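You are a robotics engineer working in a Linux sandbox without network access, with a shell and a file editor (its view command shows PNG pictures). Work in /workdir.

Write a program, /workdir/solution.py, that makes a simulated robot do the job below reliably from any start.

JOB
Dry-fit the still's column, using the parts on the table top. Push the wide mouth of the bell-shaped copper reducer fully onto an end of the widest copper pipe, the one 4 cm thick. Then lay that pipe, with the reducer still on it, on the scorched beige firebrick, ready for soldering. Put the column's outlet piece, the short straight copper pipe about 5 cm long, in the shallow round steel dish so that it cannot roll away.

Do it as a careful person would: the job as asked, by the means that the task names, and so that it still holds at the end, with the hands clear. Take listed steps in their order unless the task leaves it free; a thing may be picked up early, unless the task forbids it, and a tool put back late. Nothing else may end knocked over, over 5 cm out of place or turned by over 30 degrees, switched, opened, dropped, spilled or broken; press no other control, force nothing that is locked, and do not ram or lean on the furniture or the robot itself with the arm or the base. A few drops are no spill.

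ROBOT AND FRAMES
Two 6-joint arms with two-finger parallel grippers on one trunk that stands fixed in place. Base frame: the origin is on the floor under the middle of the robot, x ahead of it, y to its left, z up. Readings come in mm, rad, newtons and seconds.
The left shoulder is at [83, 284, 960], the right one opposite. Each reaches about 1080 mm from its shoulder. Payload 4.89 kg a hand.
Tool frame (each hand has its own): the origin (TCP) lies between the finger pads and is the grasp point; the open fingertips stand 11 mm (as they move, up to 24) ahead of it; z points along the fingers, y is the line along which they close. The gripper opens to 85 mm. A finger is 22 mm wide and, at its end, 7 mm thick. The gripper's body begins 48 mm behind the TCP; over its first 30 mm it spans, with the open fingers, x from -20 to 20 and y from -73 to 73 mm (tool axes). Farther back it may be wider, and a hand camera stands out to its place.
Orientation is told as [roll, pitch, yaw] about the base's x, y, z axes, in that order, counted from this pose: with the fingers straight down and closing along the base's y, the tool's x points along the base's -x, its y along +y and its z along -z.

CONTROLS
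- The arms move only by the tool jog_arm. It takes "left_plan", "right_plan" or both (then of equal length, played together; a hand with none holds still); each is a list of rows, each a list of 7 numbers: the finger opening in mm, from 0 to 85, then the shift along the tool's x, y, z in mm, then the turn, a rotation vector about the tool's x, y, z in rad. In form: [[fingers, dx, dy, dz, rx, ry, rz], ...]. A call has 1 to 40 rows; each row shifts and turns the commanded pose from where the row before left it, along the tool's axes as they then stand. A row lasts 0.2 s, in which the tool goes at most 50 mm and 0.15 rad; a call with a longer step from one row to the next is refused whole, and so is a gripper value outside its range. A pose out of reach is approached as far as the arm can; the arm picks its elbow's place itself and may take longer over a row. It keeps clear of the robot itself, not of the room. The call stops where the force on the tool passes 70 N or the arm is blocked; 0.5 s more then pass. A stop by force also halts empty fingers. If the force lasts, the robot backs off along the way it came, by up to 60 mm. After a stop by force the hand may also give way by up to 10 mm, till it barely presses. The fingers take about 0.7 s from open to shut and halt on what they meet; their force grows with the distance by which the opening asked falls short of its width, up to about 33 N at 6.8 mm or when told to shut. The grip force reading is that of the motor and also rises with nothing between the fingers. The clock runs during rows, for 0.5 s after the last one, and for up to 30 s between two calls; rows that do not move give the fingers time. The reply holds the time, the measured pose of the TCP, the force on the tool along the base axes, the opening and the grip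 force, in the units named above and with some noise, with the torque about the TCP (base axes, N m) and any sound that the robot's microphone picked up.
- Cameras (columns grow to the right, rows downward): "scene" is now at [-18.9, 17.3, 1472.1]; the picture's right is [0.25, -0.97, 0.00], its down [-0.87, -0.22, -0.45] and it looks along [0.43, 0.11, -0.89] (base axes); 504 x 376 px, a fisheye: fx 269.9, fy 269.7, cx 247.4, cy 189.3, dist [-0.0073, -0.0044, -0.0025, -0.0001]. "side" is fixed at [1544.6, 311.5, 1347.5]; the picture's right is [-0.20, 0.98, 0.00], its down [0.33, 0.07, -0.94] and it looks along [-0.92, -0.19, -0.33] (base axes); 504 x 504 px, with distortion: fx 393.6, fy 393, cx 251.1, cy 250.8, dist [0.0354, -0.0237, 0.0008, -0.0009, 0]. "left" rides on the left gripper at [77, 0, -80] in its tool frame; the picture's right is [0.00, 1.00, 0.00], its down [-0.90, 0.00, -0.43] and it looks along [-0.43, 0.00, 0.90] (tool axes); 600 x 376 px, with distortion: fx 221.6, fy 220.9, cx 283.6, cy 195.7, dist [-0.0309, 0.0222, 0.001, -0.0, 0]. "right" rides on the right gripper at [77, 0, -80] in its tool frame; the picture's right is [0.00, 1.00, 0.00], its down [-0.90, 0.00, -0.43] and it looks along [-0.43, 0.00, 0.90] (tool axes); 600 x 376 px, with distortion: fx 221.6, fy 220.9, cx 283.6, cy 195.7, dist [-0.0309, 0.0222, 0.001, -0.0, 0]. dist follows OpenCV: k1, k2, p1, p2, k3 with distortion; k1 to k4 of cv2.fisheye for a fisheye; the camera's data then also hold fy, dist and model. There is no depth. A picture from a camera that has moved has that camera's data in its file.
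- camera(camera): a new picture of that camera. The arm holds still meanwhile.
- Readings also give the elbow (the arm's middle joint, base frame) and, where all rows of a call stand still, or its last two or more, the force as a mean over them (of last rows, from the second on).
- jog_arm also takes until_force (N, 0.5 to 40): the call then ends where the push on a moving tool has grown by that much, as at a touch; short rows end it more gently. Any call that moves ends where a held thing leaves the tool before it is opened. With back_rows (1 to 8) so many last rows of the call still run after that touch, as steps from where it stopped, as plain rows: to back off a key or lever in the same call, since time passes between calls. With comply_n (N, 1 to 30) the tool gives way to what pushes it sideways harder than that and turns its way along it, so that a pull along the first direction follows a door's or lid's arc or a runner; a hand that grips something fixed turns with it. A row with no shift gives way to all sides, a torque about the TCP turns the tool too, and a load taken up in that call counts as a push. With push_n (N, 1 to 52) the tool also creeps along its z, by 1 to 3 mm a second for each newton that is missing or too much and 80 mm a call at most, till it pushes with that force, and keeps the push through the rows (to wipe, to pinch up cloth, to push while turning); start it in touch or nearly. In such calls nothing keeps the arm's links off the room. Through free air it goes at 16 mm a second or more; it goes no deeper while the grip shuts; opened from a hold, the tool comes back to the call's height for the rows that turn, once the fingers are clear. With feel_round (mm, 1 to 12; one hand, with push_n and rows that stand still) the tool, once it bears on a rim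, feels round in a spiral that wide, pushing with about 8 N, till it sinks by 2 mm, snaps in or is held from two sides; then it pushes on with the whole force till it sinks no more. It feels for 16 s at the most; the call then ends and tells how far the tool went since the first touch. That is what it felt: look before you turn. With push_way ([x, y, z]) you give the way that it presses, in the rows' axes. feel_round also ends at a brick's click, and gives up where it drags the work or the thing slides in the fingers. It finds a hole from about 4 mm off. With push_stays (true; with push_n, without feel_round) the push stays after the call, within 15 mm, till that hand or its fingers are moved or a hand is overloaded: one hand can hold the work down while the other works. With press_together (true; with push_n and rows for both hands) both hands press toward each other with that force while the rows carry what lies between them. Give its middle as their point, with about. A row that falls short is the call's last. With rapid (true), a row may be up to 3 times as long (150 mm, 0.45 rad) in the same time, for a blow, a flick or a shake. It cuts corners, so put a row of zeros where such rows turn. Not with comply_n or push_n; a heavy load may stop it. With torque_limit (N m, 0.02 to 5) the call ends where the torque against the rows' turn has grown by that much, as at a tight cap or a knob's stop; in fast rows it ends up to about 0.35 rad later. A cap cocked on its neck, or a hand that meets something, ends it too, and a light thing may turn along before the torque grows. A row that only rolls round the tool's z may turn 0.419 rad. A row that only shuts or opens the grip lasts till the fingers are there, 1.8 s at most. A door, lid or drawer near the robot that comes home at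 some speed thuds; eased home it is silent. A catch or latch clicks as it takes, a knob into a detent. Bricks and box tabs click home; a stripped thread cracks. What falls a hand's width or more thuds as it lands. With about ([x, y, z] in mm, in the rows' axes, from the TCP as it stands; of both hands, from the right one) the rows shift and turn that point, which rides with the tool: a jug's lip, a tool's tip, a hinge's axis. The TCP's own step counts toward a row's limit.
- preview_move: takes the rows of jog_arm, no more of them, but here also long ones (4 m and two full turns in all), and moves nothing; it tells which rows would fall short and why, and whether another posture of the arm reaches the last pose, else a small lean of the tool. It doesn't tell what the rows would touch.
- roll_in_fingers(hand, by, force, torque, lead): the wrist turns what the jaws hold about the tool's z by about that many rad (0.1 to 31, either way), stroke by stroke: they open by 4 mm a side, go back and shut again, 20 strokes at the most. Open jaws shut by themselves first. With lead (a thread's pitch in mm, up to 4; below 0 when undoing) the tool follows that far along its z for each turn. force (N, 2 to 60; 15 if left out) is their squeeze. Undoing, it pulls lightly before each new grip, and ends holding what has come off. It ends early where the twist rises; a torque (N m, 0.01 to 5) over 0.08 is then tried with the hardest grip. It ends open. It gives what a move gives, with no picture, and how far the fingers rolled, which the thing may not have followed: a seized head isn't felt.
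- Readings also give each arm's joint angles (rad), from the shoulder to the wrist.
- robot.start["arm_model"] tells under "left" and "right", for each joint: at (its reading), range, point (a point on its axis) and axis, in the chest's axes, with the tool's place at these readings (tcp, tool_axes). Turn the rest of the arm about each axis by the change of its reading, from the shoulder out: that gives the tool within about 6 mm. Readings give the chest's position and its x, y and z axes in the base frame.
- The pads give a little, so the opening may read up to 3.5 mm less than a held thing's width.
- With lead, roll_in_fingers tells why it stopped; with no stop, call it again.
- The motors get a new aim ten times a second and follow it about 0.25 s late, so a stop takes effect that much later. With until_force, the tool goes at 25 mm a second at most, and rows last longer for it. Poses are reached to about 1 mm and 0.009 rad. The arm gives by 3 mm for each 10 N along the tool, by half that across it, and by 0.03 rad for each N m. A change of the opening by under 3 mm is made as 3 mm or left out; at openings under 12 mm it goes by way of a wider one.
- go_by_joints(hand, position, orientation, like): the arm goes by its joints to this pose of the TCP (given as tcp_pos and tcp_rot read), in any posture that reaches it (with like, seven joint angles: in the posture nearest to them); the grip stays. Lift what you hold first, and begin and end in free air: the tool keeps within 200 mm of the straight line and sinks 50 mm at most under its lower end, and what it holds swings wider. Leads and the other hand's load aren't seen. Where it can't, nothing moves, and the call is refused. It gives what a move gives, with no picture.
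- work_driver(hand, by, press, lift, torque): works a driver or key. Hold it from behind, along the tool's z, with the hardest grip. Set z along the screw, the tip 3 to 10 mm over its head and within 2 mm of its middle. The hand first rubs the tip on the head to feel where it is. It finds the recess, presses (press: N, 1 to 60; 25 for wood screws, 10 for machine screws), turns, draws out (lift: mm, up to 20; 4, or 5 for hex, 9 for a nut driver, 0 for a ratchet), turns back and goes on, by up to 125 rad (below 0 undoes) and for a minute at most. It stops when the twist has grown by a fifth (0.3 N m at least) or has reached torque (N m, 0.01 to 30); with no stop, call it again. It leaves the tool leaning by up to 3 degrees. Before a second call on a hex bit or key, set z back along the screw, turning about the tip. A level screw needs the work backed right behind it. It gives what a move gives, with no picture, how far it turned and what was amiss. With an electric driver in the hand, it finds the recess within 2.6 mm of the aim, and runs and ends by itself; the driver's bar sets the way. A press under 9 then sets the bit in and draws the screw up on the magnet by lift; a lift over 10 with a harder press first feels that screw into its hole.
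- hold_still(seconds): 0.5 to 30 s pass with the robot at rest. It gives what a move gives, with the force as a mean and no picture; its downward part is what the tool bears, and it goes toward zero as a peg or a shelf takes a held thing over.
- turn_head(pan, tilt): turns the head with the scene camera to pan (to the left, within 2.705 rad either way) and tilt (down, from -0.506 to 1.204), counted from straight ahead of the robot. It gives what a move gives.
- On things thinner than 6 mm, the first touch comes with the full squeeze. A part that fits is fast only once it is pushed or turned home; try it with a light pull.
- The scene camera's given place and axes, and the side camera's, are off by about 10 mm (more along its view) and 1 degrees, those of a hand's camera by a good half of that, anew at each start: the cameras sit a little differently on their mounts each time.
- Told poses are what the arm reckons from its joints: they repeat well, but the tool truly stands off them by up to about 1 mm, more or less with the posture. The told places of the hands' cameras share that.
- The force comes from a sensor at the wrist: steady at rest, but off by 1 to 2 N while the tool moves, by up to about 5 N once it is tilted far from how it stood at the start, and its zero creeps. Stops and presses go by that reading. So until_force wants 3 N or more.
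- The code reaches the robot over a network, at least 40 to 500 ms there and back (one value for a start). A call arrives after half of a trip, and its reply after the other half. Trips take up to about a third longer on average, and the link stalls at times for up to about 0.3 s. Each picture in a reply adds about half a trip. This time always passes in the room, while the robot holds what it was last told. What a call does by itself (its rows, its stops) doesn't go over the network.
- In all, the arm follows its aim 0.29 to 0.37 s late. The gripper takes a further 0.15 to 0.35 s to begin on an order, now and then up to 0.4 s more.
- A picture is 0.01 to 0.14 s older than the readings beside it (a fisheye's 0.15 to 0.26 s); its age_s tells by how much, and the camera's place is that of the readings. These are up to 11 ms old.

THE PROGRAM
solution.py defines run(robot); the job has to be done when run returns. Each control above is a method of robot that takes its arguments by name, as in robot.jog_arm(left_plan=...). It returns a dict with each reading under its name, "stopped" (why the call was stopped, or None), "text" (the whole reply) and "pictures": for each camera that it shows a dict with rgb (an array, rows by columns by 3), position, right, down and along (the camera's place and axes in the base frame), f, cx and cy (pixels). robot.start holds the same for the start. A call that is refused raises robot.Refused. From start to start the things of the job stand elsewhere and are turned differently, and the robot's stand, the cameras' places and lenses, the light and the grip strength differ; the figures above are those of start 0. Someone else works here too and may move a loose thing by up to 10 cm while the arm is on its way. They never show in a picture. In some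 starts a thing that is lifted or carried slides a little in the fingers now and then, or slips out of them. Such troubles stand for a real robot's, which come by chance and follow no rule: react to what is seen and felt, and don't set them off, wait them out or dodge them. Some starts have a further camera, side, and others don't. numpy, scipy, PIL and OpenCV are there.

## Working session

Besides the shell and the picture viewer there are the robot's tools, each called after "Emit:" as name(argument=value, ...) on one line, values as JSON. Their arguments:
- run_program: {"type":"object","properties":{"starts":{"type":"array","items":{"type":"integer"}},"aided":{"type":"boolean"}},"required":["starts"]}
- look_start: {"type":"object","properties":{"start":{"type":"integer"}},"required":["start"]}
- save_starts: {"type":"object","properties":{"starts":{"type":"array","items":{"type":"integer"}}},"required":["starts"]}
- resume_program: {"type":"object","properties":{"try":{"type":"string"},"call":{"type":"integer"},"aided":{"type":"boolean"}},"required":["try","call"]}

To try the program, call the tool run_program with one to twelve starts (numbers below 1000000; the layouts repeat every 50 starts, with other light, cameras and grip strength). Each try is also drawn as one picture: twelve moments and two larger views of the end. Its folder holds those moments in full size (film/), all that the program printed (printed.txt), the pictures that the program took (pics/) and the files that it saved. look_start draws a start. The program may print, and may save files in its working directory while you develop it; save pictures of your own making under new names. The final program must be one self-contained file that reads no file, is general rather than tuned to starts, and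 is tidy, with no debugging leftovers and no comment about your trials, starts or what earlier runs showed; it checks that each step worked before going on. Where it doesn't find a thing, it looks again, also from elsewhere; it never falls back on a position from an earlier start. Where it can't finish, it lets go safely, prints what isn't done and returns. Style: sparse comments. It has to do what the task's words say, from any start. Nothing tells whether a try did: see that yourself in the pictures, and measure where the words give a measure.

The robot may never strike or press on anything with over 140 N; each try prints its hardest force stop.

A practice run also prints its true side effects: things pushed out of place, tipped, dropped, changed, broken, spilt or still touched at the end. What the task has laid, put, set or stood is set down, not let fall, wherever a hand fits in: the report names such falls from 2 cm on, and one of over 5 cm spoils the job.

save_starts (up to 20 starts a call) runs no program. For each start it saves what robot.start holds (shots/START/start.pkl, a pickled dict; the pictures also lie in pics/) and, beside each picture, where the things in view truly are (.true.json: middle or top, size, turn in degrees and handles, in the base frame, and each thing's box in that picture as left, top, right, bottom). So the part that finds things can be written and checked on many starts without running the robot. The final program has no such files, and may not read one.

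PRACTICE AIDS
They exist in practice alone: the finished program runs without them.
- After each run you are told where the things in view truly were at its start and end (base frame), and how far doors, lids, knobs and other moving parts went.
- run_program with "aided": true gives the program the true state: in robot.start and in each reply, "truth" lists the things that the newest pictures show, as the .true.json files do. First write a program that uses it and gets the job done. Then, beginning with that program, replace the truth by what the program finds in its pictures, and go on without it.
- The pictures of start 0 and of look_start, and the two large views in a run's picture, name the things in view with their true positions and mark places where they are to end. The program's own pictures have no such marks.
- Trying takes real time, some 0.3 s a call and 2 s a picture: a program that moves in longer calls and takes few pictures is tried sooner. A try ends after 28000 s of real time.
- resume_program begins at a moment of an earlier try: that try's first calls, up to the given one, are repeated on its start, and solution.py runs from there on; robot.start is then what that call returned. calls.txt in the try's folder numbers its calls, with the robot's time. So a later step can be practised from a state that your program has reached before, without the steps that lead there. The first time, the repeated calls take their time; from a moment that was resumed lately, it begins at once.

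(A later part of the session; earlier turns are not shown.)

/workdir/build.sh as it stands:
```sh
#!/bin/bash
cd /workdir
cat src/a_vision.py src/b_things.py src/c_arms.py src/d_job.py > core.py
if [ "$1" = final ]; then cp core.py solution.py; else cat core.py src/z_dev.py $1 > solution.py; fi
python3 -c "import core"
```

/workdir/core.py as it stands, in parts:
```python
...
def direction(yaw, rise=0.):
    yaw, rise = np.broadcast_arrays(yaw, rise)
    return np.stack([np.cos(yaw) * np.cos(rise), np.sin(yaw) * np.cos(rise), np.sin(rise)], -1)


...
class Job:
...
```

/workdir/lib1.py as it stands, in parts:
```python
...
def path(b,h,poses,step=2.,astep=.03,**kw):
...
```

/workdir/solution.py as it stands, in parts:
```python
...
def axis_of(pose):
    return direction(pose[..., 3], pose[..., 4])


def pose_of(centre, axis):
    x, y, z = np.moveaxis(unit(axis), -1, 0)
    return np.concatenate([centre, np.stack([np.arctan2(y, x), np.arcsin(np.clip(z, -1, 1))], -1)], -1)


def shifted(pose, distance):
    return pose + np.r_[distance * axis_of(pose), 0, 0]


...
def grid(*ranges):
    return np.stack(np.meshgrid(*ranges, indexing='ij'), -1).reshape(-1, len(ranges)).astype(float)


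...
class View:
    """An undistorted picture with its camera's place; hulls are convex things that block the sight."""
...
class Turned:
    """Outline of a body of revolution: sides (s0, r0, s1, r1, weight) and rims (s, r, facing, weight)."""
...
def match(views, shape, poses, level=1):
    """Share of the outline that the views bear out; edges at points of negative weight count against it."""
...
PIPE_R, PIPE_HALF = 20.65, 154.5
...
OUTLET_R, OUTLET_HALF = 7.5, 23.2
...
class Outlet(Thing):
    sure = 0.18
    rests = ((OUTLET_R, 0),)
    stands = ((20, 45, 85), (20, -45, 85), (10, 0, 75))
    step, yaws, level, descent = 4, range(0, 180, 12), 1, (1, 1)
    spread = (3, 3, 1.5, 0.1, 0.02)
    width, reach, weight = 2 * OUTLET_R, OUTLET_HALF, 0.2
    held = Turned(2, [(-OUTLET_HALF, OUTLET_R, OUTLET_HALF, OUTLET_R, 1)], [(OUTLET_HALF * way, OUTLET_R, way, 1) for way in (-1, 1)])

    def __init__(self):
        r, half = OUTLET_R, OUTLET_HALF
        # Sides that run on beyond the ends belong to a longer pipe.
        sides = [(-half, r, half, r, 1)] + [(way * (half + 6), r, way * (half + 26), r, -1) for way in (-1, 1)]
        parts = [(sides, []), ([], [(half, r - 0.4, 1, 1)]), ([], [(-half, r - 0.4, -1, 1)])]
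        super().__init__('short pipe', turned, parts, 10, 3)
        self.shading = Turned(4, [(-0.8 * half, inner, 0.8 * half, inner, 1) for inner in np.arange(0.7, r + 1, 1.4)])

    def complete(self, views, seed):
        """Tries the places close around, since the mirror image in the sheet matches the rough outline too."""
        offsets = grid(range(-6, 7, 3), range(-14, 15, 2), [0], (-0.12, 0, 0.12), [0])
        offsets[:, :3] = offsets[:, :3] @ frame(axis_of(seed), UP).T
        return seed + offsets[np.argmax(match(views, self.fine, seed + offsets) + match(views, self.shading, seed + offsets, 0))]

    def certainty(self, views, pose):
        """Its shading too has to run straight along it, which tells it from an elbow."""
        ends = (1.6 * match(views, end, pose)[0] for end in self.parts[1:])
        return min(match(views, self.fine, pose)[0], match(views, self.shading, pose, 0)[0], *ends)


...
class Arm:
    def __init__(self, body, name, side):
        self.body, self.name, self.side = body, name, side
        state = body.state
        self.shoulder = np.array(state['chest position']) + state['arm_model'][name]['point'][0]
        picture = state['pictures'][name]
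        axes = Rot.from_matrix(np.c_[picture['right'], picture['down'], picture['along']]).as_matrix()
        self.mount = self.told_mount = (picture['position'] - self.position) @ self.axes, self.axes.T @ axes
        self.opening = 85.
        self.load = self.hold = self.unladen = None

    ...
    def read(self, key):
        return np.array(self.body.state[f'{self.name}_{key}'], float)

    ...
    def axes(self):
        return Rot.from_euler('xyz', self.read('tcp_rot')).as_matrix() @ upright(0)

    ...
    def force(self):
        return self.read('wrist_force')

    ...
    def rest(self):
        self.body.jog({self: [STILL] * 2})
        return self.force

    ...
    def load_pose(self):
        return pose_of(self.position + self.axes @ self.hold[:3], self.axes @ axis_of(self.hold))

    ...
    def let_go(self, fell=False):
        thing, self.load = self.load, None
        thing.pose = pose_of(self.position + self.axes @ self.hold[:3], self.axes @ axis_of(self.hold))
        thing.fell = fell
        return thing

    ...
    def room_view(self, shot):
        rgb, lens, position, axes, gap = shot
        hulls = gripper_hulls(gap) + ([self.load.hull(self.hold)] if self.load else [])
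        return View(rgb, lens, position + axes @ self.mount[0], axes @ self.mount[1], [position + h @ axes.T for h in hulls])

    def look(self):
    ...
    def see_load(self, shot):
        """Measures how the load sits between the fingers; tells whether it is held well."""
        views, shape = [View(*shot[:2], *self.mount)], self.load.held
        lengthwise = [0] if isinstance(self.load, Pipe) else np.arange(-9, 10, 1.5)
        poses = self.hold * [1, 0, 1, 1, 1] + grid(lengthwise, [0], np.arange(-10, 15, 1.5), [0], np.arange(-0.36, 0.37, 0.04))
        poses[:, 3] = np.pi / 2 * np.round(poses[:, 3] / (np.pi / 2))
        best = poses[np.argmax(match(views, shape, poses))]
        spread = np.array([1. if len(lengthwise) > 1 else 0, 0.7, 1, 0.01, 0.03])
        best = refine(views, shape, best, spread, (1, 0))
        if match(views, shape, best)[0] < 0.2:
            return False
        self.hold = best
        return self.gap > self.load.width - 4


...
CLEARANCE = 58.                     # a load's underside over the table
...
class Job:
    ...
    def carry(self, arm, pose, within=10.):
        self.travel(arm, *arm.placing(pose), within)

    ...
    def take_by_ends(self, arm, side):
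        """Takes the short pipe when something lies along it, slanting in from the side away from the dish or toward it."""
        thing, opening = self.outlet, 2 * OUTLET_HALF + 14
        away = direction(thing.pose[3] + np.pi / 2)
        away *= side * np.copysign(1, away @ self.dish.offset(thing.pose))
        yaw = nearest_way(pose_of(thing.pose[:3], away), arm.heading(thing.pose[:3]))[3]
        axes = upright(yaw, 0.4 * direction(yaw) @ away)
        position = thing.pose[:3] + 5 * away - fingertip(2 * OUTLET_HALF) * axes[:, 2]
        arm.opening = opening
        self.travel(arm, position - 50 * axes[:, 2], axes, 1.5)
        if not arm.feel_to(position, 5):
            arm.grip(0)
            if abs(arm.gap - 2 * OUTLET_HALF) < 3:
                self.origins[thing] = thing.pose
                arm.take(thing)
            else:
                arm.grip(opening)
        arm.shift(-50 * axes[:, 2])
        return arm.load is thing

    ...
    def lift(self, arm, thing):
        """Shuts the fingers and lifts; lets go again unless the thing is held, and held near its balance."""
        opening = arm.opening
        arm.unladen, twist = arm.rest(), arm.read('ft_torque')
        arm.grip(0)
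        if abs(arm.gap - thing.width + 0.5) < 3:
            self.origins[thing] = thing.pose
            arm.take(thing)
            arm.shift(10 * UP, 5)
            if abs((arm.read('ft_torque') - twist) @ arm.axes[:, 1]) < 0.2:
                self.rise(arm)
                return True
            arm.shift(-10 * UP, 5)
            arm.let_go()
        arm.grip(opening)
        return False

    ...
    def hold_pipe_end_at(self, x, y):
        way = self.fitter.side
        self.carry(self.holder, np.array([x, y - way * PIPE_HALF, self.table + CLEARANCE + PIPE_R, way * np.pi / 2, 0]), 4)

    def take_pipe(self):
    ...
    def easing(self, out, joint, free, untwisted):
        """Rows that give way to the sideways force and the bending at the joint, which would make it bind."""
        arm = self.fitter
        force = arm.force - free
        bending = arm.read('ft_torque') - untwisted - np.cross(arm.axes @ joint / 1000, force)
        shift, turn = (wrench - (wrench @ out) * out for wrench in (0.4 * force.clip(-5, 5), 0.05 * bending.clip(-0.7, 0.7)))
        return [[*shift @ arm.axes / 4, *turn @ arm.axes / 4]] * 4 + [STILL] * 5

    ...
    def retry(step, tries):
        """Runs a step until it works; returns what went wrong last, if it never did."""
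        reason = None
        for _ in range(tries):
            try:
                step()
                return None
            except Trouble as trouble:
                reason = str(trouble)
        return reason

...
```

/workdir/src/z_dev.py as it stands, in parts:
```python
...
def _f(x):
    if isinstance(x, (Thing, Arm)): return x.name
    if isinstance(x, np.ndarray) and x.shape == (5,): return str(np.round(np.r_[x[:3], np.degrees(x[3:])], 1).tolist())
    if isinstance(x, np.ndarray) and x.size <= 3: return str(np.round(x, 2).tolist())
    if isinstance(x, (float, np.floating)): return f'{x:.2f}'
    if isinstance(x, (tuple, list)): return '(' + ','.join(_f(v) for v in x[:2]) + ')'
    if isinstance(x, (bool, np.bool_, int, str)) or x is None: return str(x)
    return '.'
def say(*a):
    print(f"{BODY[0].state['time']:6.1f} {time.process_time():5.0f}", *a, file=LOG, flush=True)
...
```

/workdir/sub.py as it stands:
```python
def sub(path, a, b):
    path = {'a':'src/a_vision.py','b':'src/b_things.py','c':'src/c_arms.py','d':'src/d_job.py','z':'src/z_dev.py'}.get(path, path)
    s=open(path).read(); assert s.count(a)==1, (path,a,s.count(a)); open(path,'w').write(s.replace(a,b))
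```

```bash
cd /workdir && cat > tmp/ed3.py <<'E'
import sys; sys.path.insert(0,'/workdir')
from sub import sub
sub('b', """    held = Turned(2, [(-OUTLET_HALF, OUTLET_R, OUTLET_HALF, OUTLET_R, 1)], [(OUTLET_HALF * way, OUTLET_R, way, 1) for way in (-1, 1)])
""", """    held = Turned(2, [(-OUTLET_HALF, OUTLET_R, OUTLET_HALF, OUTLET_R, 1)],
                  [(OUTLET_HALF * way, OUTLET_R, way, 1) for way in (-1, 1)])
""")
sub('b', """        return seed + offsets[np.argmax(match(views, self.fine, seed + offsets) + match(views, self.shading, seed + offsets, 0))]
""", """        poses = seed + offsets
        return poses[np.argmax(match(views, self.fine, poses) + match(views, self.shading, poses, 0))]
""")
sub('c', """        return View(rgb, lens, position + axes @ self.mount[0], axes @ self.mount[1], [position + h @ axes.T for h in hulls])
""", """        hulls = [position + hull @ axes.T for hull in hulls]
        return View(rgb, lens, position + axes @ self.mount[0], axes @ self.mount[1], hulls)
""")
sub('c', """        poses = self.hold * [1, 0, 1, 1, 1] + grid(lengthwise, [0], np.arange(-10, 15, 1.5), [0], np.arange(-0.36, 0.37, 0.04))
""", """        slides = grid(lengthwise, [0], np.arange(-10, 15, 1.5), [0], np.arange(-0.36, 0.37, 0.04))
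        poses = self.hold * [1, 0, 1, 1, 1] + slides
""")
sub('c', "self.load = self.hold = self.unladen = None", "self.load = self.hold = None")
sub('c', """        thing, self.load = self.load, None
        thing.pose = pose_of(self.position + self.axes @ self.hold[:3], self.axes @ axis_of(self.hold))
        thing.fell = fell
""", """        thing, self.load = self.load, None
        thing.pose, thing.fell = self.load_pose(), fell
""")
sub('d', """        \"\"\"Takes the short pipe when something lies along it, slanting in from the side away from the dish or toward it.\"\"\"
""", """        \"\"\"Takes the short pipe when something lies along it, slanting in from one side (1: away from the dish).\"\"\"
""")
sub('d', """        way = self.fitter.side
        self.carry(self.holder, np.array([x, y - way * PIPE_HALF, self.table + CLEARANCE + PIPE_R, way * np.pi / 2, 0]), 4)
""", """        end = np.array([x, y, self.table + CLEARANCE + PIPE_R, self.fitter.side * np.pi / 2, 0])
        self.carry(self.holder, shifted(end, -PIPE_HALF), 4)
""")
sub('d', """        shift, turn = (wrench - (wrench @ out) * out for wrench in (0.4 * force.clip(-5, 5), 0.05 * bending.clip(-0.7, 0.7)))
""", """        sideways = np.eye(3) - np.outer(out, out)
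        shift, turn = 0.4 * sideways @ force.clip(-5, 5), 0.05 * sideways @ bending.clip(-0.7, 0.7)
""")
sub('d', """        arm.unladen, twist = arm.rest(), arm.read('ft_torque')
""", """        arm.rest()
        twist = arm.read('ft_torque')
""")
sub('d', """            except Trouble as trouble:
                reason = str(trouble)""", """            except (Trouble, ValueError) as trouble:
                reason = str(trouble)""")
E
python3 tmp/ed3.py && ./build.sh final && awk 'length>120' solution.py; sed -n '/^class Job/,$p' solution.py | sed -n '1,150p'
```

```text
class Job:
    def __init__(self, robot):
        self.body = Body(robot)
        self.pipe, self.reducer, self.column = Pipe(), Reducer(), Column()
        self.outlet, self.brick, self.dish = Outlet(), Brick(), Dish()
        self.top = min(arm.position[2] for arm in self.body.arms)
        self.table = self.top - CRUISE
        self.origins = {}
        self.joined = False
        self.laid = set()
        self.holder = self.fitter = self.station = None

    # ---- finding things

    def sweep(self, xs, z):
        """Pictures from both free hands, row by row."""
        shots = {arm: [] for arm in self.body.arms if not arm.load}
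        for arm in shots:
            self.rise(arm)
            arm.opening = 85.
        for row, x in enumerate(xs):
            for y in (150, -150)[::1 if row % 2 else -1]:
                self.body.jog({arm: arm.rows_to(np.array([x, 300 * arm.side + y, z]), upright(0), 45) for arm in shots})
                for arm in shots:
                    shots[arm].append(arm.shoot())
        return shots

    @staticmethod
    def room_views(shots):
        return [arm.room_view(shot) for arm in shots for shot in shots[arm]]

    def survey(self):
        shots = self.sweep([480, 660], self.top)
        for arm in shots:
            arm.calibrate(shots[arm])
        self.table = table_height(self.room_views(shots), 600, self.top - 100)
        drop = min(self.table + OVERVIEW - self.top, 0)
        if self.body.jog({arm: arm.rows_to(arm.position + drop * UP, upright(0), 5) for arm in shots}, until_force=10):
            self.table = self.top - CRUISE
            raise Trouble('the table is higher than it looked')
        for arm, more in self.sweep([780, 600], self.table + OVERVIEW).items():
            shots[arm] += more
            arm.calibrate(shots[arm])
        views = self.room_views(shots)
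        self.table = table_height(views, self.table - 30, self.table + 31)
        for thing in (self.pipe, self.reducer, self.outlet, self.brick, self.dish):
            thing.pose, *thing.leads = [pose for _, pose in thing.search(views, self.table)[:5]]

    def arm_for(self, thing):
        return self.body.left if thing.pose[1] > 0 else self.body.right

    def facing(self, arm, thing, pose):
        """The hand's yaw for looking at a thing and for grasping it."""
        if abs(pose[4]) > 1:
            return arm.yaw() if arm.load else arm.heading(pose[:3])
        if thing is self.reducer:
            return arm.workable(pose[:3], pose[3] + np.pi)
        if thing is self.outlet:
            return nearest_way(pose, arm.heading(pose[:3]))[3]
        return nearest_way(pose, arm.yaw() if arm.load else -arm.side * np.pi / 4)[3]

    def inspect(self, arm, thing, pose, stands):
        self.make_way(arm, pose)
        yaw = self.facing(arm, thing, pose)
        centre, level = pose[:3], upright(yaw)
        if thing is self.column:
            centre = shifted(pose, 20)[:3] - 20 * direction(yaw)
        elif thing is self.outlet and self.dish.overhangs(pose):
            centre = centre + 55 * unit(self.dish.offset(pose))
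        near_side = 1 if (arm.position - centre) @ level[:, 1] > 0 else -1
        views = []
        for ahead, aside, height in stands:
            axes = arm.placing(np.r_[centre, yaw + np.pi - arm.hold[3], 0])[1] if arm.load else level
            self.travel(arm, arm.drawn_in(centre + level @ [-ahead, near_side * aside, -height], axes), axes)
            views.append(arm.look())
        return views

    def guesses(self, arm, thing):
        """Where a thing may be: where it seemed to be, then around there, then anywhere on the table."""
        last = thing.pose.copy()
        if thing.fell:
            last[2], last[4] = self.table + thing.rests[0][0], 0
            arm.grip(thing.width + 16)
            self.rise(arm)
            arm.opening = 85.
        else:
            yield last
        lifts = (0, 14, 32) if thing.width else (0,)
        if arm.serves(last):
            height = thing.stands[-1][2] if arm.load else self.table + CRUISE - last[2]
            around = [(ahead, aside, height) for ahead, aside in ((-60, 90), (120, 90), (120, -90), (-60, -90))]
            views = self.inspect(arm, thing, last, around)
            yield from [pose for _, pose in thing.search(views, self.table, last[:2] - 260, last[:2] + 260, lifts)[:2]]
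        if not arm.load:
            yield from thing.leads
            views = self.room_views(self.sweep([450, 600, 780], self.table + OVERVIEW))
            yield from [pose for _, pose in thing.search(views, self.table, lifts=lifts)[:4]]

    def locate(self, arm, thing):
        """Finds a thing anew from close by, and returns the views that show it."""
        for guess in self.guesses(arm, thing):
            for _ in range(3):
                if not arm.serves(guess):
                    break
                views = self.inspect(arm, thing, guess, thing.stands)
                certainty, pose = thing.settle(views, guess, self.table)
                if certainty < thing.sure:
                    lifts = (0, max(guess[2] - self.table - thing.rests[0][0], 0))
                    certainty, pose = thing.search(views, self.table, guess[:2] - 140, guess[:2] + 140, lifts)[0]
                if certainty < 0.7 * thing.sure:
                    break
                aimed = np.linalg.norm(pose[:3] - guess[:3]) < 25
                guess = pose
                if aimed and certainty >= thing.sure:
                    thing.pose, thing.leads, thing.fell = pose, [], False
                    return views
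        raise Trouble(f'the {thing.name} was not found')

    @staticmethod
    def still_there(arm, thing):
        views = [arm.look()]
        pose = refine(views, thing.held, thing.pose, np.array(thing.spread) / 2, (1,), np.array([2, 2, 2, 0.05, 0.05]))
        return match(views, thing.held, pose)[0] > 0.24 and np.linalg.norm(pose[:3] - thing.pose[:3]) < 6

    # ---- moving things

    def safe_height(self, arm):
        if not arm.load:
            return self.table + CRUISE
        return self.table + CLEARANCE + arm.load.width / 2 + arm.position[2] - arm.load_pose()[2]

    def rise(self, arm):
        """Goes up to a safe height; a load that hangs askew is brought level."""
        position, axes, climb_by = arm.position, arm.axes, self.safe_height(arm) - arm.position[2]
        askew = arm.load and 0.08 < abs(arm.load_pose()[4]) < 1
        if askew:
            position, axes = arm.placing(arm.load_pose() * [1, 1, 1, 1, 0])
        elif climb_by > 90:
            arm.shift(70 * UP, 20)
        if askew or climb_by > 8:
            arm.move(arm.drawn_in(position + max(climb_by, 0) * UP, axes), axes)

    def travel(self, arm, position, axes, within=10.):
        """Goes to a pose, by way of a safe height if it is far."""
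        turn = Rot.from_matrix(arm.axes.T @ axes).magnitude()
        if np.linalg.norm((position - arm.position)[:2]) > (10 if arm.load else 190) or turn > 0.6:
            self.rise(arm)
            if position[2] < self.safe_height(arm) - 8:
                arm.move(arm.drawn_in(np.r_[position[:2], self.safe_height(arm)], axes), axes)
        arm.move(position, axes, within)
```

```bash
cd /workdir && cat > tmp/inj4.py <<'E'


# ---- dev only: pretend that every thing was moved by 10 cm after the survey
_survey = Job.survey
def _moved(self):
    _survey(self)
    rng = np.random.default_rng(int(abs(sum(self.body.robot.start['left_joint angles'])) * 1e4))
    for thing in (self.reducer, self.outlet, self.brick, self.dish):
        thing.pose = thing.pose + np.r_[100 * direction(rng.uniform(0, 7)), rng.uniform(-0.3, 0.3), 0]
        say('TROUBLE moved', thing.name, _f(thing.pose))
Job.survey = _moved
E
./build.sh tmp/inj4.py
```

```text
(no output)
```

Emit:
run_program(starts=[11,13,14])

```text
start 11: the program ran to its end; ended at 266 s after 158 calls; force stops 0; side effects: none; picture: runs/024_start11/film.png
truly, at the start (base frame, mm): wide copper pipe middle [703.0, 37.0, 911.0], turned -94.0 degrees; firebrick top [600.0, -330.0, 922.0], turned 90.0 degrees; short copper pipe middle [864.0, 280.0, 898.0], turned -5.0 degrees; steel parts dish middle [589.0, 505.0, 912.0], turned -85.0 degrees; medium copper pipe middle [626.0, 292.0, 901.0], turned -23.0 degrees; ninth bend of the large copper sheet middle [728.0, 411.0, 890.0], turned to -0.0 degrees (shut 0.0, open 45.0); eighth bend of the large copper sheet middle [728.0, 354.0, 890.0], turned to -0.0 degrees (shut 0.0, open 45.0); 29 cm thin copper pipe middle [688.0, 254.0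, 898.0], turned -22.0 degrees; tenth bend of the large copper sheet middle [728.0, 468.0, 890.0], turned to -0.0 degrees (shut 0.0, open 45.0); copper tee middle [727.0, 513.0, 909.0], turned -40.0 degrees; seventh bend of the large copper sheet middle [728.0, 297.0, 890.0], turned to 0.0 degrees (shut 0.0, open 45.0); copper tee middle [752.0, 492.0, 902.0], turned -35.0 degrees; eleventh bend of the large copper sheet middle [728.0, 524.0, 890.0], turned to -0.0 degrees (shut 0.0, open 45.0); large copper sheet middle [728.0, 241.0, 890.0], turned 90.0 degrees; firebrick middle [600.0, -330.0, 906.0], turned 90.0 degrees; twelfth bend of the large copper sheet middle [728.0, 581.0, 890.0], turned to -0.0 degrees (shut 0.0, open 45.0)
truly, at the end (base frame, mm): wide copper pipe middle [600.0, -327.0, 942.0], turned 0.0 degrees; firebrick top [600.0, -330.0, 922.0], turned 90.0 degrees; short copper pipe middle [587.0, 503.0, 912.0], turned -4.0 degrees; steel parts dish middle [589.0, 505.0, 912.0], turned -85.0 degrees; firebrick middle [600.0, -330.0, 906.0], turned 90.0 degrees; medium copper pipe middle [626.0, 292.0, 901.0], turned -23.0 degrees; ninth bend of the large copper sheet middle [728.0, 411.0, 890.0], turned to -0.0 degrees (shut 0.0, open 45.0); copper tee middle [727.0, 513.0, 909.0], turned -40.0 degrees; tenth bend of the large copper sheet middle [728.0, 468.0, 890.0], turned to -0.0 degrees (shut 0.0, open 45.0); eighth bend of the large copper sheet middle [728.0, 354.0, 890.0], turned to -0.0 degrees (shut 0.0, open 45.0); copper tee middle [752.0, 492.0, 902.0], turned -35.0 degrees; eleventh bend of the large copper sheet middle [728.0, 524.0, 890.0], turned to 0.0 degrees (shut 0.0, open 45.0); 29 cm thin copper pipe middle [688.0, 254.0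, 898.0], turned -22.0 degrees; copper reducer coupling middle [599.0, -166.0, 942.0], turned 0.0 degrees; seventh bend of the large copper sheet middle [728.0, 297.0, 890.0], turned to 0.0 degrees (shut 0.0, open 45.0); twelfth bend of the large copper sheet middle [728.0, 581.0, 890.0], turned to -0.0 degrees (shut 0.0, open 45.0)
truly, parts that move: ninth bend of the large copper sheet turns from 0 (shut) to 45 (open) degrees: -0 at the start, -0 to -0 on the way, -0 at the end; eighth bend of the large copper sheet turns from 0 (shut) to 45 (open) degrees: -0 at the start, -0 to -0 on the way, -0 at the end; tenth bend of the large copper sheet turns from 0 (shut) to 45 (open) degrees: -0 at the start, -0 to -0 on the way, -0 at the end; seventh bend of the large copper sheet turns from 0 (shut) to 45 (open) degrees: 0 at the start, 0 to 0 on the way, 0 at the end; eleventh bend of the large copper sheet turns from 0 (shut) to 45 (open) degrees: -0 at the start, -0 to -0 on the way, 0 at the end; twelfth bend of the large copper sheet turns from 0 (shut) to 45 (open) degrees: -0 at the start, -0 to -0 on the way, -0 at the end; fifth bend of the large copper sheet turns from 0 (shut) to 45 (open) degrees: -0 at the start, -0 to -0 on the way, -0 at the end; sixth bend of the large copper sheet turns from 0 (shut) to 45 (open) degrees: 0 at the start, 0 to 0 on the way, 0 at the end
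Done.

start 13: the program ran to its end; ended at 273 s after 163 calls; force stops 0; side effects: none; picture: runs/024_start13/film.png
truly, at the start (base frame, mm): wide copper pipe middle [703.0, -63.0, 911.0], turned -94.0 degrees; firebrick top [600.0, -430.0, 922.0], turned 90.0 degrees; short copper pipe middle [864.0, 180.0, 898.0], turned -5.0 degrees; steel parts dish middle [569.0, 435.0, 912.0], turned 88.0 degrees; medium copper pipe middle [626.0, 192.0, 901.0], turned -23.0 degrees; first bend of the large copper sheet middle [728.0, -200.0, 890.0], turned to -0.0 degrees (shut 0.0, open 45.0); second bend of the large copper sheet middle [728.0, -143.0, 890.0], turned to -0.0 degrees (shut 0.0, open 45.0); 29 cm thin copper pipe middle [688.0, 154.0, 898.0], turned -22.0 degrees; third bend of the large copper sheet middle [728.0, -86.0, 890.0], turned to 0.0 degrees (shut 0.0, open 45.0); eighth bend of the large copper sheet middle [728.0, 254.0, 890.0], turned to -0.0 degrees (shut 0.0, open 45.0); seventh bend of the large copper sheet middle [728.0, 197.0, 890.0], turned to 0.0 degrees (shut 0.0, open 45.0); fourth bend of the large copper sheet middle [728.0, -29.0, 890.0], turned to -0.0 degrees (shut 0.0, open 45.0); firebrick middle [600.0, -430.0, 906.0], turned 90.0 degrees; ninth bend of the large copper sheet middle [728.0, 311.0, 890.0], turned to -0.0 degrees (shut 0.0, open 45.0); large copper sheet middle [728.0, 141.0, 890.0], turned 90.0 degrees; tenth bend of the large copper sheet middle [728.0, 368.0, 890.0], turned to -0.0 degrees (shut 0.0, open 45.0)
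truly, at the end (base frame, mm): wide copper pipe middle [600.0, -425.0, 942.0], turned -1.0 degrees; firebrick top [600.0, -430.0, 922.0], turned 90.0 degrees; short copper pipe middle [567.0, 436.0, 912.0], turned -3.0 degrees; steel parts dish middle [569.0, 435.0, 912.0], turned 88.0 degrees; firebrick middle [600.0, -430.0, 906.0], turned 90.0 degrees; copper reducer coupling middle [602.0, -264.0, 942.0], turned -1.0 degrees; copper tee middle [727.0, 413.0, 909.0], turned -40.0 degrees; eleventh bend of the large copper sheet middle [728.0, 424.0, 890.0], turned to -0.0 degrees (shut 0.0, open 45.0); twelfth bend of the large copper sheet middle [728.0, 481.0, 890.0], turned to -0.0 degrees (shut 0.0, open 45.0); tenth bend of the large copper sheet middle [728.0, 368.0, 890.0], turned to -0.0 degrees (shut 0.0, open 45.0); copper tee middle [752.0, 392.0, 902.0], turned -35.0 degrees; flat copper ring middle [558.0, 626.0, 890.0], turned 90.0 degrees; ninth bend of the large copper sheet middle [728.0, 311.0, 890.0], turned to -0.0 degrees (shut 0.0, open 45.0); medium copper pipe middle [626.0, 192.0, 901.0], turned -23.0 degrees; eighth bend of the large copper sheet middle [728.0, 254.0, 890.0], turned to -0.0 degrees (shut 0.0, open 45.0); right-angle copper elbow middle [819.0, 419.0, 900.0], turned 28.0 degrees
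truly, parts that move: first bend of the large copper sheet turns from 0 (shut) to 45 (open) degrees: -0 at the start, -0 to -0 on the way, -0 at the end; second bend of the large copper sheet turns from 0 (shut) to 45 (open) degrees: -0 at the start, -0 to -0 on the way, -0 at the end; third bend of the large copper sheet turns from 0 (shut) to 45 (open) degrees: 0 at the start, 0 to 0 on the way, 0 at the end; eighth bend of the large copper sheet turns from 0 (shut) to 45 (open) degrees: -0 at the start, -0 to -0 on the way, -0 at the end; seventh bend of the large copper sheet turns from 0 (shut) to 45 (open) degrees: 0 at the start, 0 to 0 on the way, 0 at the end; fourth bend of the large copper sheet turns from 0 (shut) to 45 (open) degrees: -0 at the start, -0 to -0 on the way, -0 at the end; ninth bend of the large copper sheet turns from 0 (shut) to 45 (open) degrees: -0 at the start, -0 to -0 on the way, -0 at the end; tenth bend of the large copper sheet turns from 0 (shut) to 45 (open) degrees: -0 at the start, -0 to -0 on the way, -0 at the end
Done.

start 14: the program ran to its end; ended at 322 s after 183 calls; force stops 0; side effects: none; picture: runs/024_start14/film.png
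truly, at the start (base frame, mm): wide copper pipe middle [653.0, -13.0, 911.0], turned -94.0 degrees; firebrick top [550.0, -380.0, 922.0], turned 90.0 degrees; short copper pipe middle [814.0, 230.0, 898.0], turned -5.0 degrees; steel parts dish middle [542.0, 456.0, 912.0], turned 7.0 degrees; medium copper pipe middle [576.0, 242.0, 901.0], turned -23.0 degrees; 29 cm thin copper pipe middle [638.0, 204.0, 898.0], turned -22.0 degrees; seventh bend of the large copper sheet middle [678.0, 247.0, 890.0], turned to 0.0 degrees (shut 0.0, open 45.0); eighth bend of the large copper sheet middle [678.0, 304.0, 890.0], turned to -0.0 degrees (shut 0.0, open 45.0); large copper sheet middle [678.0, 191.0, 890.0], turned 90.0 degrees; firebrick middle [550.0, -380.0, 906.0], turned 90.0 degrees; ninth bend of the large copper sheet middle [678.0, 361.0, 890.0], turned to -0.0 degrees (shut 0.0, open 45.0); first bend of the large copper sheet middle [678.0, -150.0, 890.0], turned to -0.0 degrees (shut 0.0, open 45.0); sixth bend of the large copper sheet middle [678.0, 134.0, 890.0], turned to 0.0 degrees (shut 0.0, open 45.0); second bend of the large copper sheet middle [678.0, -93.0, 890.0], turned to -0.0 degrees (shut 0.0, open 45.0); tenth bend of the large copper sheet middle [678.0, 418.0, 890.0], turned to -0.0 degrees (shut 0.0, open 45.0); third bend of the large copper sheet middle [678.0, -36.0, 890.0], turned to 0.0 degrees (shut 0.0, open 45.0)
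truly, at the end (base frame, mm): wide copper pipe middle [548.0, -378.0, 942.0], turned 0.0 degrees; firebrick top [550.0, -380.0, 922.0], turned 90.0 degrees; short copper pipe middle [543.0, 457.0, 913.0], turned -113.0 degrees; steel parts dish middle [542.0, 456.0, 912.0], turned 7.0 degrees; firebrick middle [550.0, -380.0, 906.0], turned 90.0 degrees; copper tee middle [677.0, 463.0, 909.0], turned -40.0 degrees; tenth bend of the large copper sheet middle [678.0, 418.0, 890.0], turned to -0.0 degrees (shut 0.0, open 45.0); copper tee middle [702.0, 442.0, 902.0], turned -35.0 degrees; eleventh bend of the large copper sheet middle [678.0, 474.0, 890.0], turned to 0.0 degrees (shut 0.0, open 45.0); ninth bend of the large copper sheet middle [678.0, 361.0, 890.0], turned to -0.0 degrees (shut 0.0, open 45.0); copper reducer coupling middle [550.0, -217.0, 942.0], turned 0.0 degrees; twelfth bend of the large copper sheet middle [678.0, 531.0, 890.0], turned to -0.0 degrees (shut 0.0, open 45.0); medium copper pipe middle [576.0, 242.0, 901.0], turned -23.0 degrees; eighth bend of the large copper sheet middle [678.0, 304.0, 890.0], turned to -0.0 degrees (shut 0.0, open 45.0); right-angle copper elbow middle [769.0, 469.0, 900.0], turned 28.0 degrees; shallow copper elbow middle [768.0, 383.0, 900.0], turned -158.0 degrees
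truly, parts that move: seventh bend of the large copper sheet turns from 0 (shut) to 45 (open) degrees: 0 at the start, 0 to 0 on the way, 0 at the end; eighth bend of the large copper sheet turns from 0 (shut) to 45 (open) degrees: -0 at the start, -0 to -0 on the way, -0 at the end; ninth bend of the large copper sheet turns from 0 (shut) to 45 (open) degrees: -0 at the start, -0 to -0 on the way, -0 at the end; first bend of the large copper sheet turns from 0 (shut) to 45 (open) degrees: -0 at the start, -0 to -0 on the way, -0 at the end; sixth bend of the large copper sheet turns from 0 (shut) to 45 (open) degrees: 0 at the start, 0 to 0 on the way, 0 at the end; second bend of the large copper sheet turns from 0 (shut) to 45 (open) degrees: -0 at the start, -0 to -0 on the way, -0 at the end; tenth bend of the large copper sheet turns from 0 (shut) to 45 (open) degrees: -0 at the start, -0 to -0 on the way, -0 at the end; third bend of the large copper sheet turns from 0 (shut) to 45 (open) degrees: 0 at the start, 0 to 0 on the way, 0 at the end
Done.
```

```bash
cd /workdir
python3 summ.py 024 | cut -c1-1600 | sed 's/\[[0-9.]* TROUBLE moved[^]]*\]\]//g'; grep -v "  shot" runs/024_start14/log.txt | cut -c1-170 | awk '$1>225'
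```

```text
== runs/024_start11 ["table 891.0 mounts ['[78.8, 4.16, -83.55]', '[77.21, -7.02, -82.2]']"]
Swide :0.40@702,37 Sreduc:0.42@772,113/0.18@741,124 Sshort:0.24@864,278/0.11@822,428 Sfireb:0.62@600,-329/0.34@1004,-560 Sdish:0.45@589,504/0.18@980,-518     wide :0.46 st0.49 st0.47 lift:T gf30.8 reduc:0.01 Sreduc:0.43@774,113/0.16@743,120 reduc:0.50 st0.44 st0.43 lift:T gf31.2 p8 hook:T p10 p16 [161.8 snap] p23 push:T fireb:0.07 Sfireb:0.19@599,-333/0.18@600,-285 fireb:0.37 pipe :0.40 fireb:0.29 short:-0.03 Sshort:0.29@864,280/0.08@656,446 short:0.30 st0.34 st0.39 lift:T gf30.9 dish:0.03 Sdish:0.34@589,503/0.15@624,362 dish:0.39 short:0.24
== runs/024_start13 ["table 891.0 mounts ['[73.34, 3.66, -79.07]', '[80.79, 0.61, -84.58]']"]
Swide :0.39@702,-63 Sreduc:0.31@774,12/0.17@742,24 Sshort:0.29@854,178/0.12@872,392 Sfireb:0.67@602,-430/0.19@602,-508 Sdish:0.46@568,434/0.17@976,-595     wide :0.41 st0.46 st0.49 lift:T gf27.7 reduc:0.04 Sreduc:0.28@774,13/0.25@744,24 reduc:0.50 st0.45 st0.43 lift:T gf27.6 p8 hook:T p10 p16 [154.2 snap] p23 push:T fireb:0.04 Sfireb:0.32@601,-429/0.21@588,-384 fireb:0.39 pipe :0.43 fireb:0.30 short:-0.02 Sshort:0.25@863,182/0.04@868,387 short:0.31 st0.33 st0.37 lift:T gf28.2 dish:0.02 Sdish:0.39@570,437/0.12@611,448 dish:0.40 short:0.21
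== runs/024_start14 ["table 894.0 mounts ['[77.25, 4.21, -82.7]', '[79.46, 4.96, -83.32]']"]
Swide :0.38@652,-12 Sreduc:0.40@723,63/0.18@691,74 Sshort:0.27@807,226/0.07@767,381 Sfireb:0.60@550,-377/0.29@956,-608 Sdish:0.50@542,454/0.22@931,-558     wide :0.40 st0.48 st0.49 lift:T gf36.2 reduc:0.02 Sreduc:0.30@724,62/0.26@694,71 reduc:0.49 st0.45 st0.45 lift:T gf36.5 p8 hook:T p10 p16 [176.3 snap] p23 push:T fireb:0.19 Sfireb:0.30@550,-380/0.13@530,-332 fireb:0.33 pipe :0.37 fireb:0.24 short:0.01 Sshort:0.09@685,15/0.06@778,139 Sshort:0.33@812,228/0.08@633,254 short:0.20 st0.05 short:0.03 Sshort:0.23@728,275/0.06@793,359 short:0.31 st0.39 st0.41 lift:T gf37.2 dish:0.06 Sdish:0.38@542,456/0.18@670,629 dish:0.41 short:0.33
 232.8    60 settle short pipe 0.01 [817.9, 134.9, 902.7, 125.2, 3.8] [0.05, 0.06, 0.04, 0.01] red 0.12
 232.8    63 search -> ((0.09,[684.6, 14.8, 905.4, 165.7, -0.2]),(0.06,[778.3, 138.9, 900.6, 155.3, 0.2])) short pipe
 244.2    66 search -> ((0.33,[811.9, 227.5, 902.2, 85.5, 0.4]),(0.08,[632.9, 254.5, 908.0, -0.7, 2.8])) short pipe
 258.0    66 settle short pipe 0.20 [813.7, 229.4, 898.4, 86.4, -1.3] [0.24, 0.27, 0.35, 0.14] red 0.13
 258.0    66 locate left short pipe -> (.,.) [813.7, 229.4, 898.4, 86.4, -1.3]
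 260.4    66 still_there short pipe 0.05 [-2.88, -1.27, -0.59]
 265.7    67 settle short pipe 0.03 [820.1, 222.0, 897.6, 68.8, -0.0] [0.05, 0.06, 0.08, 0.02] red 0.13
 265.7    68 search -> ((0.23,[727.7, 274.6, 899.4, 156.2, 0.1]),(0.06,[793.4, 359.0, 898.4, 23.0, -3.1])) short pipe
 279.0    69 settle short pipe 0.31 [727.7, 273.7, 899.0, 157.0, -1.7] [0.39, 0.46, 0.29, 0.32] red 0.07
 279.0    69 locate left short pipe -> (.,.) [727.7, 273.7, 899.0, 157.0, -1.7]
 280.8    69 still_there short pipe 0.39 [0.06, 0.16, -0.13]
 285.1    69 feel_to left [727.71, 273.66, 917.68] 5 -> False [728.0, 273.9, 917.4] F [0.1, 0.5, -0.1]
 285.1    69 still_there short pipe 0.41 [0.14, 0.31, -0.32]
 286.8    69 rest left -> [0.0, 0.4, -0.2] 
 291.6    69 lift left short pipe -> True gap 15.5 gf 37.2 F [0.1, 0.7, -1.4] T [-0.08, 0.0, -0.01]
 291.6    69 pick left short pipe -> None 
 295.7    69 see_load left -> True [-0.3, 0.4, 18.7, -181.0, -1.3]
 297.9    69 see_load left -> True [-0.1, -0.1, 18.9, -180.0, -0.5]
 297.9    69 settle dish 0.06 [658.2, 537.8, 915.4, 6.4, 90.0] [0.06, 0.06] red 0.00
 297.9    70 search -> ((0.38,[542.4, 456.5, 912.9, 0.0, 90.0]),(0.18,[669.8, 628.6, 926.2, 0.0, 90.0])) dish
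 301.8    70 see_load left -> True [0.4, 0.4, 18.3, -181.2, -0.0]
 304.1    71 see_load left -> True [0.8, 0.4, 17.2, -180.9, -0.6]
 304.1    71 settle dish 0.41 [541.8, 455.7, 912.4, 0.0, 90.0] [0.41, 0.41] red 0.00
 304.1    71 locate left dish -> (.,.) [541.8, 455.7, 912.4, 0.0, 90.0]
 309.3    71 rest left -> [0.2, 0.1, -0.2] 
 311.5    71 stop stopped in row 7 (left hand): the force on the tool changed by as much
 311.5    71 feel_to left [543.2, 454.9, 908.1] 3.50 -> True [543.5, 455.0, 931.4] F [0.3, -0.2, 0.5]
 314.9    71 set_down left [541.8, 455.7, 912.9, -21.7, 0.0] -> None 
 319.9    71 settle short pipe 0.33 [543.2, 455.9, 914.8, -22.9, 0.3] [0.46, 0.51, 0.42, 0.37] red 0.09
 319.9    71 locate left short pipe -> (.,.) [543.2, 455.9, 914.8, -22.9, 0.3]
 319.9    71 stow_outlet -> None 
 319.9    71 put_back left -> None 
 322.1    71 put_back right -> None 
```

```bash
cd /workdir && ./build.sh && cp core.py tmp/core_025.py
```

```text
(no output)
```

Emit:
run_program(starts=[66,67,69,71,72,75,76,77,78,79])

```text
start 66: the program ran to its end; ended at 231 s after 138 calls; force stops 0; side effects: none; picture: runs/025_start66/film.png
truly, at the start (base frame, mm): wide copper pipe middle [703.0, 37.0, 911.0], turned -94.0 degrees; firebrick top [600.0, -330.0, 922.0], turned 90.0 degrees; short copper pipe middle [864.0, 280.0, 898.0], turned -5.0 degrees; steel parts dish middle [570.0, 506.0, 912.0], turned 91.0 degrees; medium copper pipe middle [626.0, 292.0, 901.0], turned -23.0 degrees; 29 cm thin copper pipe middle [688.0, 254.0, 898.0], turned -22.0 degrees; eighth bend of the large copper sheet middle [728.0, 354.0, 890.0], turned to -0.0 degrees (shut 0.0, open 45.0); seventh bend of the large copper sheet middle [728.0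, 297.0, 890.0], turned to 0.0 degrees (shut 0.0, open 45.0); ninth bend of the large copper sheet middle [728.0, 411.0, 890.0], turned to -0.0 degrees (shut 0.0, open 45.0); large copper sheet middle [728.0, 241.0, 890.0], turned 90.0 degrees
truly, at the end (base frame, mm): wide copper pipe middle [599.0, -330.0, 942.0], turned 0.0 degrees; firebrick top [600.0, -330.0, 922.0], turned 90.0 degrees; short copper pipe middle [571.0, 525.0, 912.0], turned -4.0 degrees; steel parts dish middle [570.0, 506.0, 912.0], turned 91.0 degrees; firebrick middle [600.0, -330.0, 906.0], turned 90.0 degrees; medium copper pipe middle [626.0, 292.0, 901.0], turned -23.0 degrees; ninth bend of the large copper sheet middle [728.0, 411.0, 890.0], turned to -0.0 degrees (shut 0.0, open 45.0); copper tee middle [727.0, 513.0, 909.0], turned -40.0 degrees; tenth bend of the large copper sheet middle [728.0, 468.0, 890.0], turned to -0.0 degrees (shut 0.0, open 45.0); eighth bend of the large copper sheet middle [728.0, 354.0, 890.0], turned to -0.0 degrees (shut 0.0, open 45.0); copper tee middle [752.0, 492.0, 902.0], turned -35.0 degrees; eleventh bend of the large copper sheet middle [728.0, 524.0, 890.0], turned to -0.0 degrees (shut 0.0, open 45.0); 29 cm thin copper pipe middle [688.0, 254.0, 898.0], turned -22.0 degrees; copper reducer coupling middle [599.0, -169.0, 942.0], turned 0.0 degrees; seventh bend of the large copper sheet middle [728.0, 297.0, 890.0], turned to 0.0 degrees (shut 0.0, open 45.0); twelfth bend of the large copper sheet middle [728.0, 581.0, 890.0], turned to -0.0 degrees (shut 0.0, open 45.0)
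truly, parts that move: eighth bend of the large copper sheet turns from 0 (shut) to 45 (open) degrees: -0 at the start, -0 to -0 on the way, -0 at the end; seventh bend of the large copper sheet turns from 0 (shut) to 45 (open) degrees: 0 at the start, 0 to 0 on the way, 0 at the end; ninth bend of the large copper sheet turns from 0 (shut) to 45 (open) degrees: -0 at the start, -0 to -0 on the way, -0 at the end; fifth bend of the large copper sheet turns from 0 (shut) to 45 (open) degrees: -0 at the start, -0 to -0 on the way, -0 at the end; sixth bend of the large copper sheet turns from 0 (shut) to 45 (open) degrees: 0 at the start, 0 to 0 on the way, 0 at the end; fourth bend of the large copper sheet turns from 0 (shut) to 45 (open) degrees: -0 at the start, -0 to -0 on the way, -0 at the end; third bend of the large copper sheet turns from 0 (shut) to 45 (open) degrees: 0 at the start, 0 to 0 on the way, 0 at the end; kitchen scale tare button slides from 0 (shut) to 2 (open) mm: -0 at the start, -0 to -0 on the way, -0 at the end
Done.

start 67: the program ran to its end; ended at 268 s after 158 calls; force stops 0; side effects: none; picture: runs/025_start67/film.png
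truly, at the start (base frame, mm): wide copper pipe middle [703.0, -13.0, 911.0], turned -94.0 degrees; firebrick top [600.0, -380.0, 922.0], turned 90.0 degrees; short copper pipe middle [864.0, 230.0, 898.0], turned -5.0 degrees; steel parts dish middle [589.0, 475.0, 912.0], turned 1.0 degrees; medium copper pipe middle [626.0, 242.0, 901.0], turned -23.0 degrees; first bend of the large copper sheet middle [728.0, -150.0, 890.0], turned to -0.0 degrees (shut 0.0, open 45.0); second bend of the large copper sheet middle [728.0, -93.0, 890.0], turned to -0.0 degrees (shut 0.0, open 45.0); third bend of the large copper sheet middle [728.0, -36.0, 890.0], turned to 0.0 degrees (shut 0.0, open 45.0); firebrick middle [600.0, -380.0, 906.0], turned 90.0 degrees; fourth bend of the large copper sheet middle [728.0, 21.0, 890.0], turned to -0.0 degrees (shut 0.0, open 45.0); 29 cm thin copper pipe middle [688.0, 204.0, 898.0], turned -22.0 degrees; eighth bend of the large copper sheet middle [728.0, 304.0, 890.0], turned to -0.0 degrees (shut 0.0, open 45.0); seventh bend of the large copper sheet middle [728.0, 247.0, 890.0], turned to 0.0 degrees (shut 0.0, open 45.0); fifth bend of the large copper sheet middle [728.0, 77.0, 890.0], turned to -0.0 degrees (shut 0.0, open 45.0); copper reducer coupling middle [774.0, 64.0, 911.0], turned -109.0 degrees; ninth bend of the large copper sheet middle [728.0, 361.0, 890.0], turned to -0.0 degrees (shut 0.0, open 45.0)
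truly, at the end (base frame, mm): wide copper pipe middle [600.0, -375.0, 942.0], turned 0.0 degrees; firebrick top [600.0, -380.0, 922.0], turned 90.0 degrees; short copper pipe middle [589.0, 475.0, 912.0], turned -7.0 degrees; steel parts dish middle [589.0, 475.0, 912.0], turned 1.0 degrees; firebrick middle [600.0, -380.0, 906.0], turned 90.0 degrees; copper tee middle [727.0, 463.0, 909.0], turned -40.0 degrees; copper reducer coupling middle [601.0, -214.0, 942.0], turned 0.0 degrees; tenth bend of the large copper sheet middle [728.0, 418.0, 890.0], turned to -0.0 degrees (shut 0.0, open 45.0); eleventh bend of the large copper sheet middle [728.0, 474.0, 890.0], turned to -0.0 degrees (shut 0.0, open 45.0); copper tee middle [752.0, 442.0, 902.0], turned -35.0 degrees; medium copper pipe middle [626.0, 242.0, 901.0], turned -23.0 degrees; ninth bend of the large copper sheet middle [728.0, 361.0, 890.0], turned to -0.0 degrees (shut 0.0, open 45.0); twelfth bend of the large copper sheet middle [728.0, 531.0, 890.0], turned to -0.0 degrees (shut 0.0, open 45.0); eighth bend of the large copper sheet middle [728.0, 304.0, 890.0], turned to -0.0 degrees (shut 0.0, open 45.0); flat copper ring middle [558.0, 676.0, 890.0], turned 90.0 degrees; seventh bend of the large copper sheet middle [728.0, 247.0, 890.0], turned to 0.0 degrees (shut 0.0, open 45.0)
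truly, parts that move: first bend of the large copper sheet turns from 0 (shut) to 45 (open) degrees: -0 at the start, -0 to -0 on the way, -0 at the end; second bend of the large copper sheet turns from 0 (shut) to 45 (open) degrees: -0 at the start, -0 to -0 on the way, -0 at the end; third bend of the large copper sheet turns from 0 (shut) to 45 (open) degrees: 0 at the start, 0 to 0 on the way, 0 at the end; fourth bend of the large copper sheet turns from 0 (shut) to 45 (open) degrees: -0 at the start, -0 to -0 on the way, -0 at the end; eighth bend of the large copper sheet turns from 0 (shut) to 45 (open) degrees: -0 at the start, -0 to -0 on the way, -0 at the end; seventh bend of the large copper sheet turns from 0 (shut) to 45 (open) degrees: 0 at the start, 0 to 0 on the way, 0 at the end; fifth bend of the large copper sheet turns from 0 (shut) to 45 (open) degrees: -0 at the start, -0 to -0 on the way, -0 at the end; ninth bend of the large copper sheet turns from 0 (shut) to 45 (open) degrees: -0 at the start, -0 to -0 on the way, -0 at the end
Done.

start 69: the program ran to its end; ended at 288 s after 169 calls; force stops 0; side effects: none; picture: runs/025_start69/film.png
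truly, at the start (base frame, mm): wide copper pipe middle [703.0, -13.0, 911.0], turned -94.0 degrees; firebrick top [600.0, -380.0, 922.0], turned 90.0 degrees; short copper pipe middle [864.0, 230.0, 898.0], turned -5.0 degrees; steel parts dish middle [588.0, 465.0, 912.0], turned -14.0 degrees; medium copper pipe middle [626.0, 242.0, 901.0], turned -23.0 degrees; 29 cm thin copper pipe middle [688.0, 204.0, 898.0], turned -22.0 degrees; firebrick middle [600.0, -380.0, 906.0], turned 90.0 degrees; ninth bend of the large copper sheet middle [728.0, 361.0, 890.0], turned to -0.0 degrees (shut 0.0, open 45.0); eighth bend of the large copper sheet middle [728.0, 304.0, 890.0], turned to -0.0 degrees (shut 0.0, open 45.0); copper tee middle [727.0, 463.0, 909.0], turned -40.0 degrees; tenth bend of the large copper sheet middle [728.0, 418.0, 890.0], turned to -0.0 degrees (shut 0.0, open 45.0); seventh bend of the large copper sheet middle [728.0, 247.0, 890.0], turned to 0.0 degrees (shut 0.0, open 45.0); copper tee middle [752.0, 442.0, 902.0], turned -35.0 degrees
truly, at the end (base frame, mm): wide copper pipe middle [601.0, -377.0, 942.0], turned -180.0 degrees; firebrick top [600.0, -380.0, 922.0], turned 90.0 degrees; short copper pipe middle [588.0, 464.0, 912.0], turned -5.0 degrees; steel parts dish middle [588.0, 465.0, 912.0], turned -14.0 degrees; firebrick middle [600.0, -380.0, 906.0], turned 90.0 degrees; copper reducer coupling middle [600.0, -217.0, 942.0], turned 0.0 degrees; copper tee middle [729.0, 461.0, 909.0], turned -39.0 degrees; tenth bend of the large copper sheet middle [728.0, 417.0, 890.0], turned to -0.0 degrees (shut 0.0, open 45.0); eleventh bend of the large copper sheet middle [728.0, 474.0, 890.0], turned to -0.0 degrees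 (shut 0.0, open 45.0); medium copper pipe middle [626.0, 242.0, 902.0], turned -23.0 degrees; copper tee middle [752.0, 442.0, 902.0], turned -35.0 degrees; ninth bend of the large copper sheet middle [728.0, 361.0, 890.0], turned to 0.0 degrees (shut 0.0, open 45.0); twelfth bend of the large copper sheet middle [728.0, 531.0, 890.0], turned to -0.0 degrees (shut 0.0, open 45.0); eighth bend of the large copper sheet middle [728.0, 304.0, 890.0], turned to -0.0 degrees (shut 0.0, open 45.0); flat copper ring middle [558.0, 676.0, 890.0], turned 90.0 degrees; seventh bend of the large copper sheet middle [728.0, 247.0, 890.0], turned to 0.0 degrees (shut 0.0, open 45.0)
truly, parts that move: ninth bend of the large copper sheet turns from 0 (shut) to 45 (open) degrees: -0 at the start, -0 to -0 on the way, 0 at the end; eighth bend of the large copper sheet turns from 0 (shut) to 45 (open) degrees: -0 at the start, -0 to -0 on the way, -0 at the end; tenth bend of the large copper sheet turns from 0 (shut) to 45 (open) degrees: -0 at the start, -0 to -0 on the way, -0 at the end; seventh bend of the large copper sheet turns from 0 (shut) to 45 (open) degrees: 0 at the start, 0 to 0 on the way, 0 at the end; sixth bend of the large copper sheet turns from 0 (shut) to 45 (open) degrees: 0 at the start, 0 to 0 on the way, 0 at the end; fifth bend of the large copper sheet turns from 0 (shut) to 45 (open) degrees: -0 at the start, -0 to -0 on the way, -0 at the end; first bend of the large copper sheet turns from 0 (shut) to 45 (open) degrees: -0 at the start, -0 to -0 on the way, -0 at the end; eleventh bend of the large copper sheet turns from 0 (shut) to 45 (open) degrees: -0 at the start, -0 to -0 on the way, -0 at the end
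Done.

start 71: the program ran to its end; ended at 277 s after 141 calls; force stops 0; side effects: none; picture: runs/025_start71/film.png
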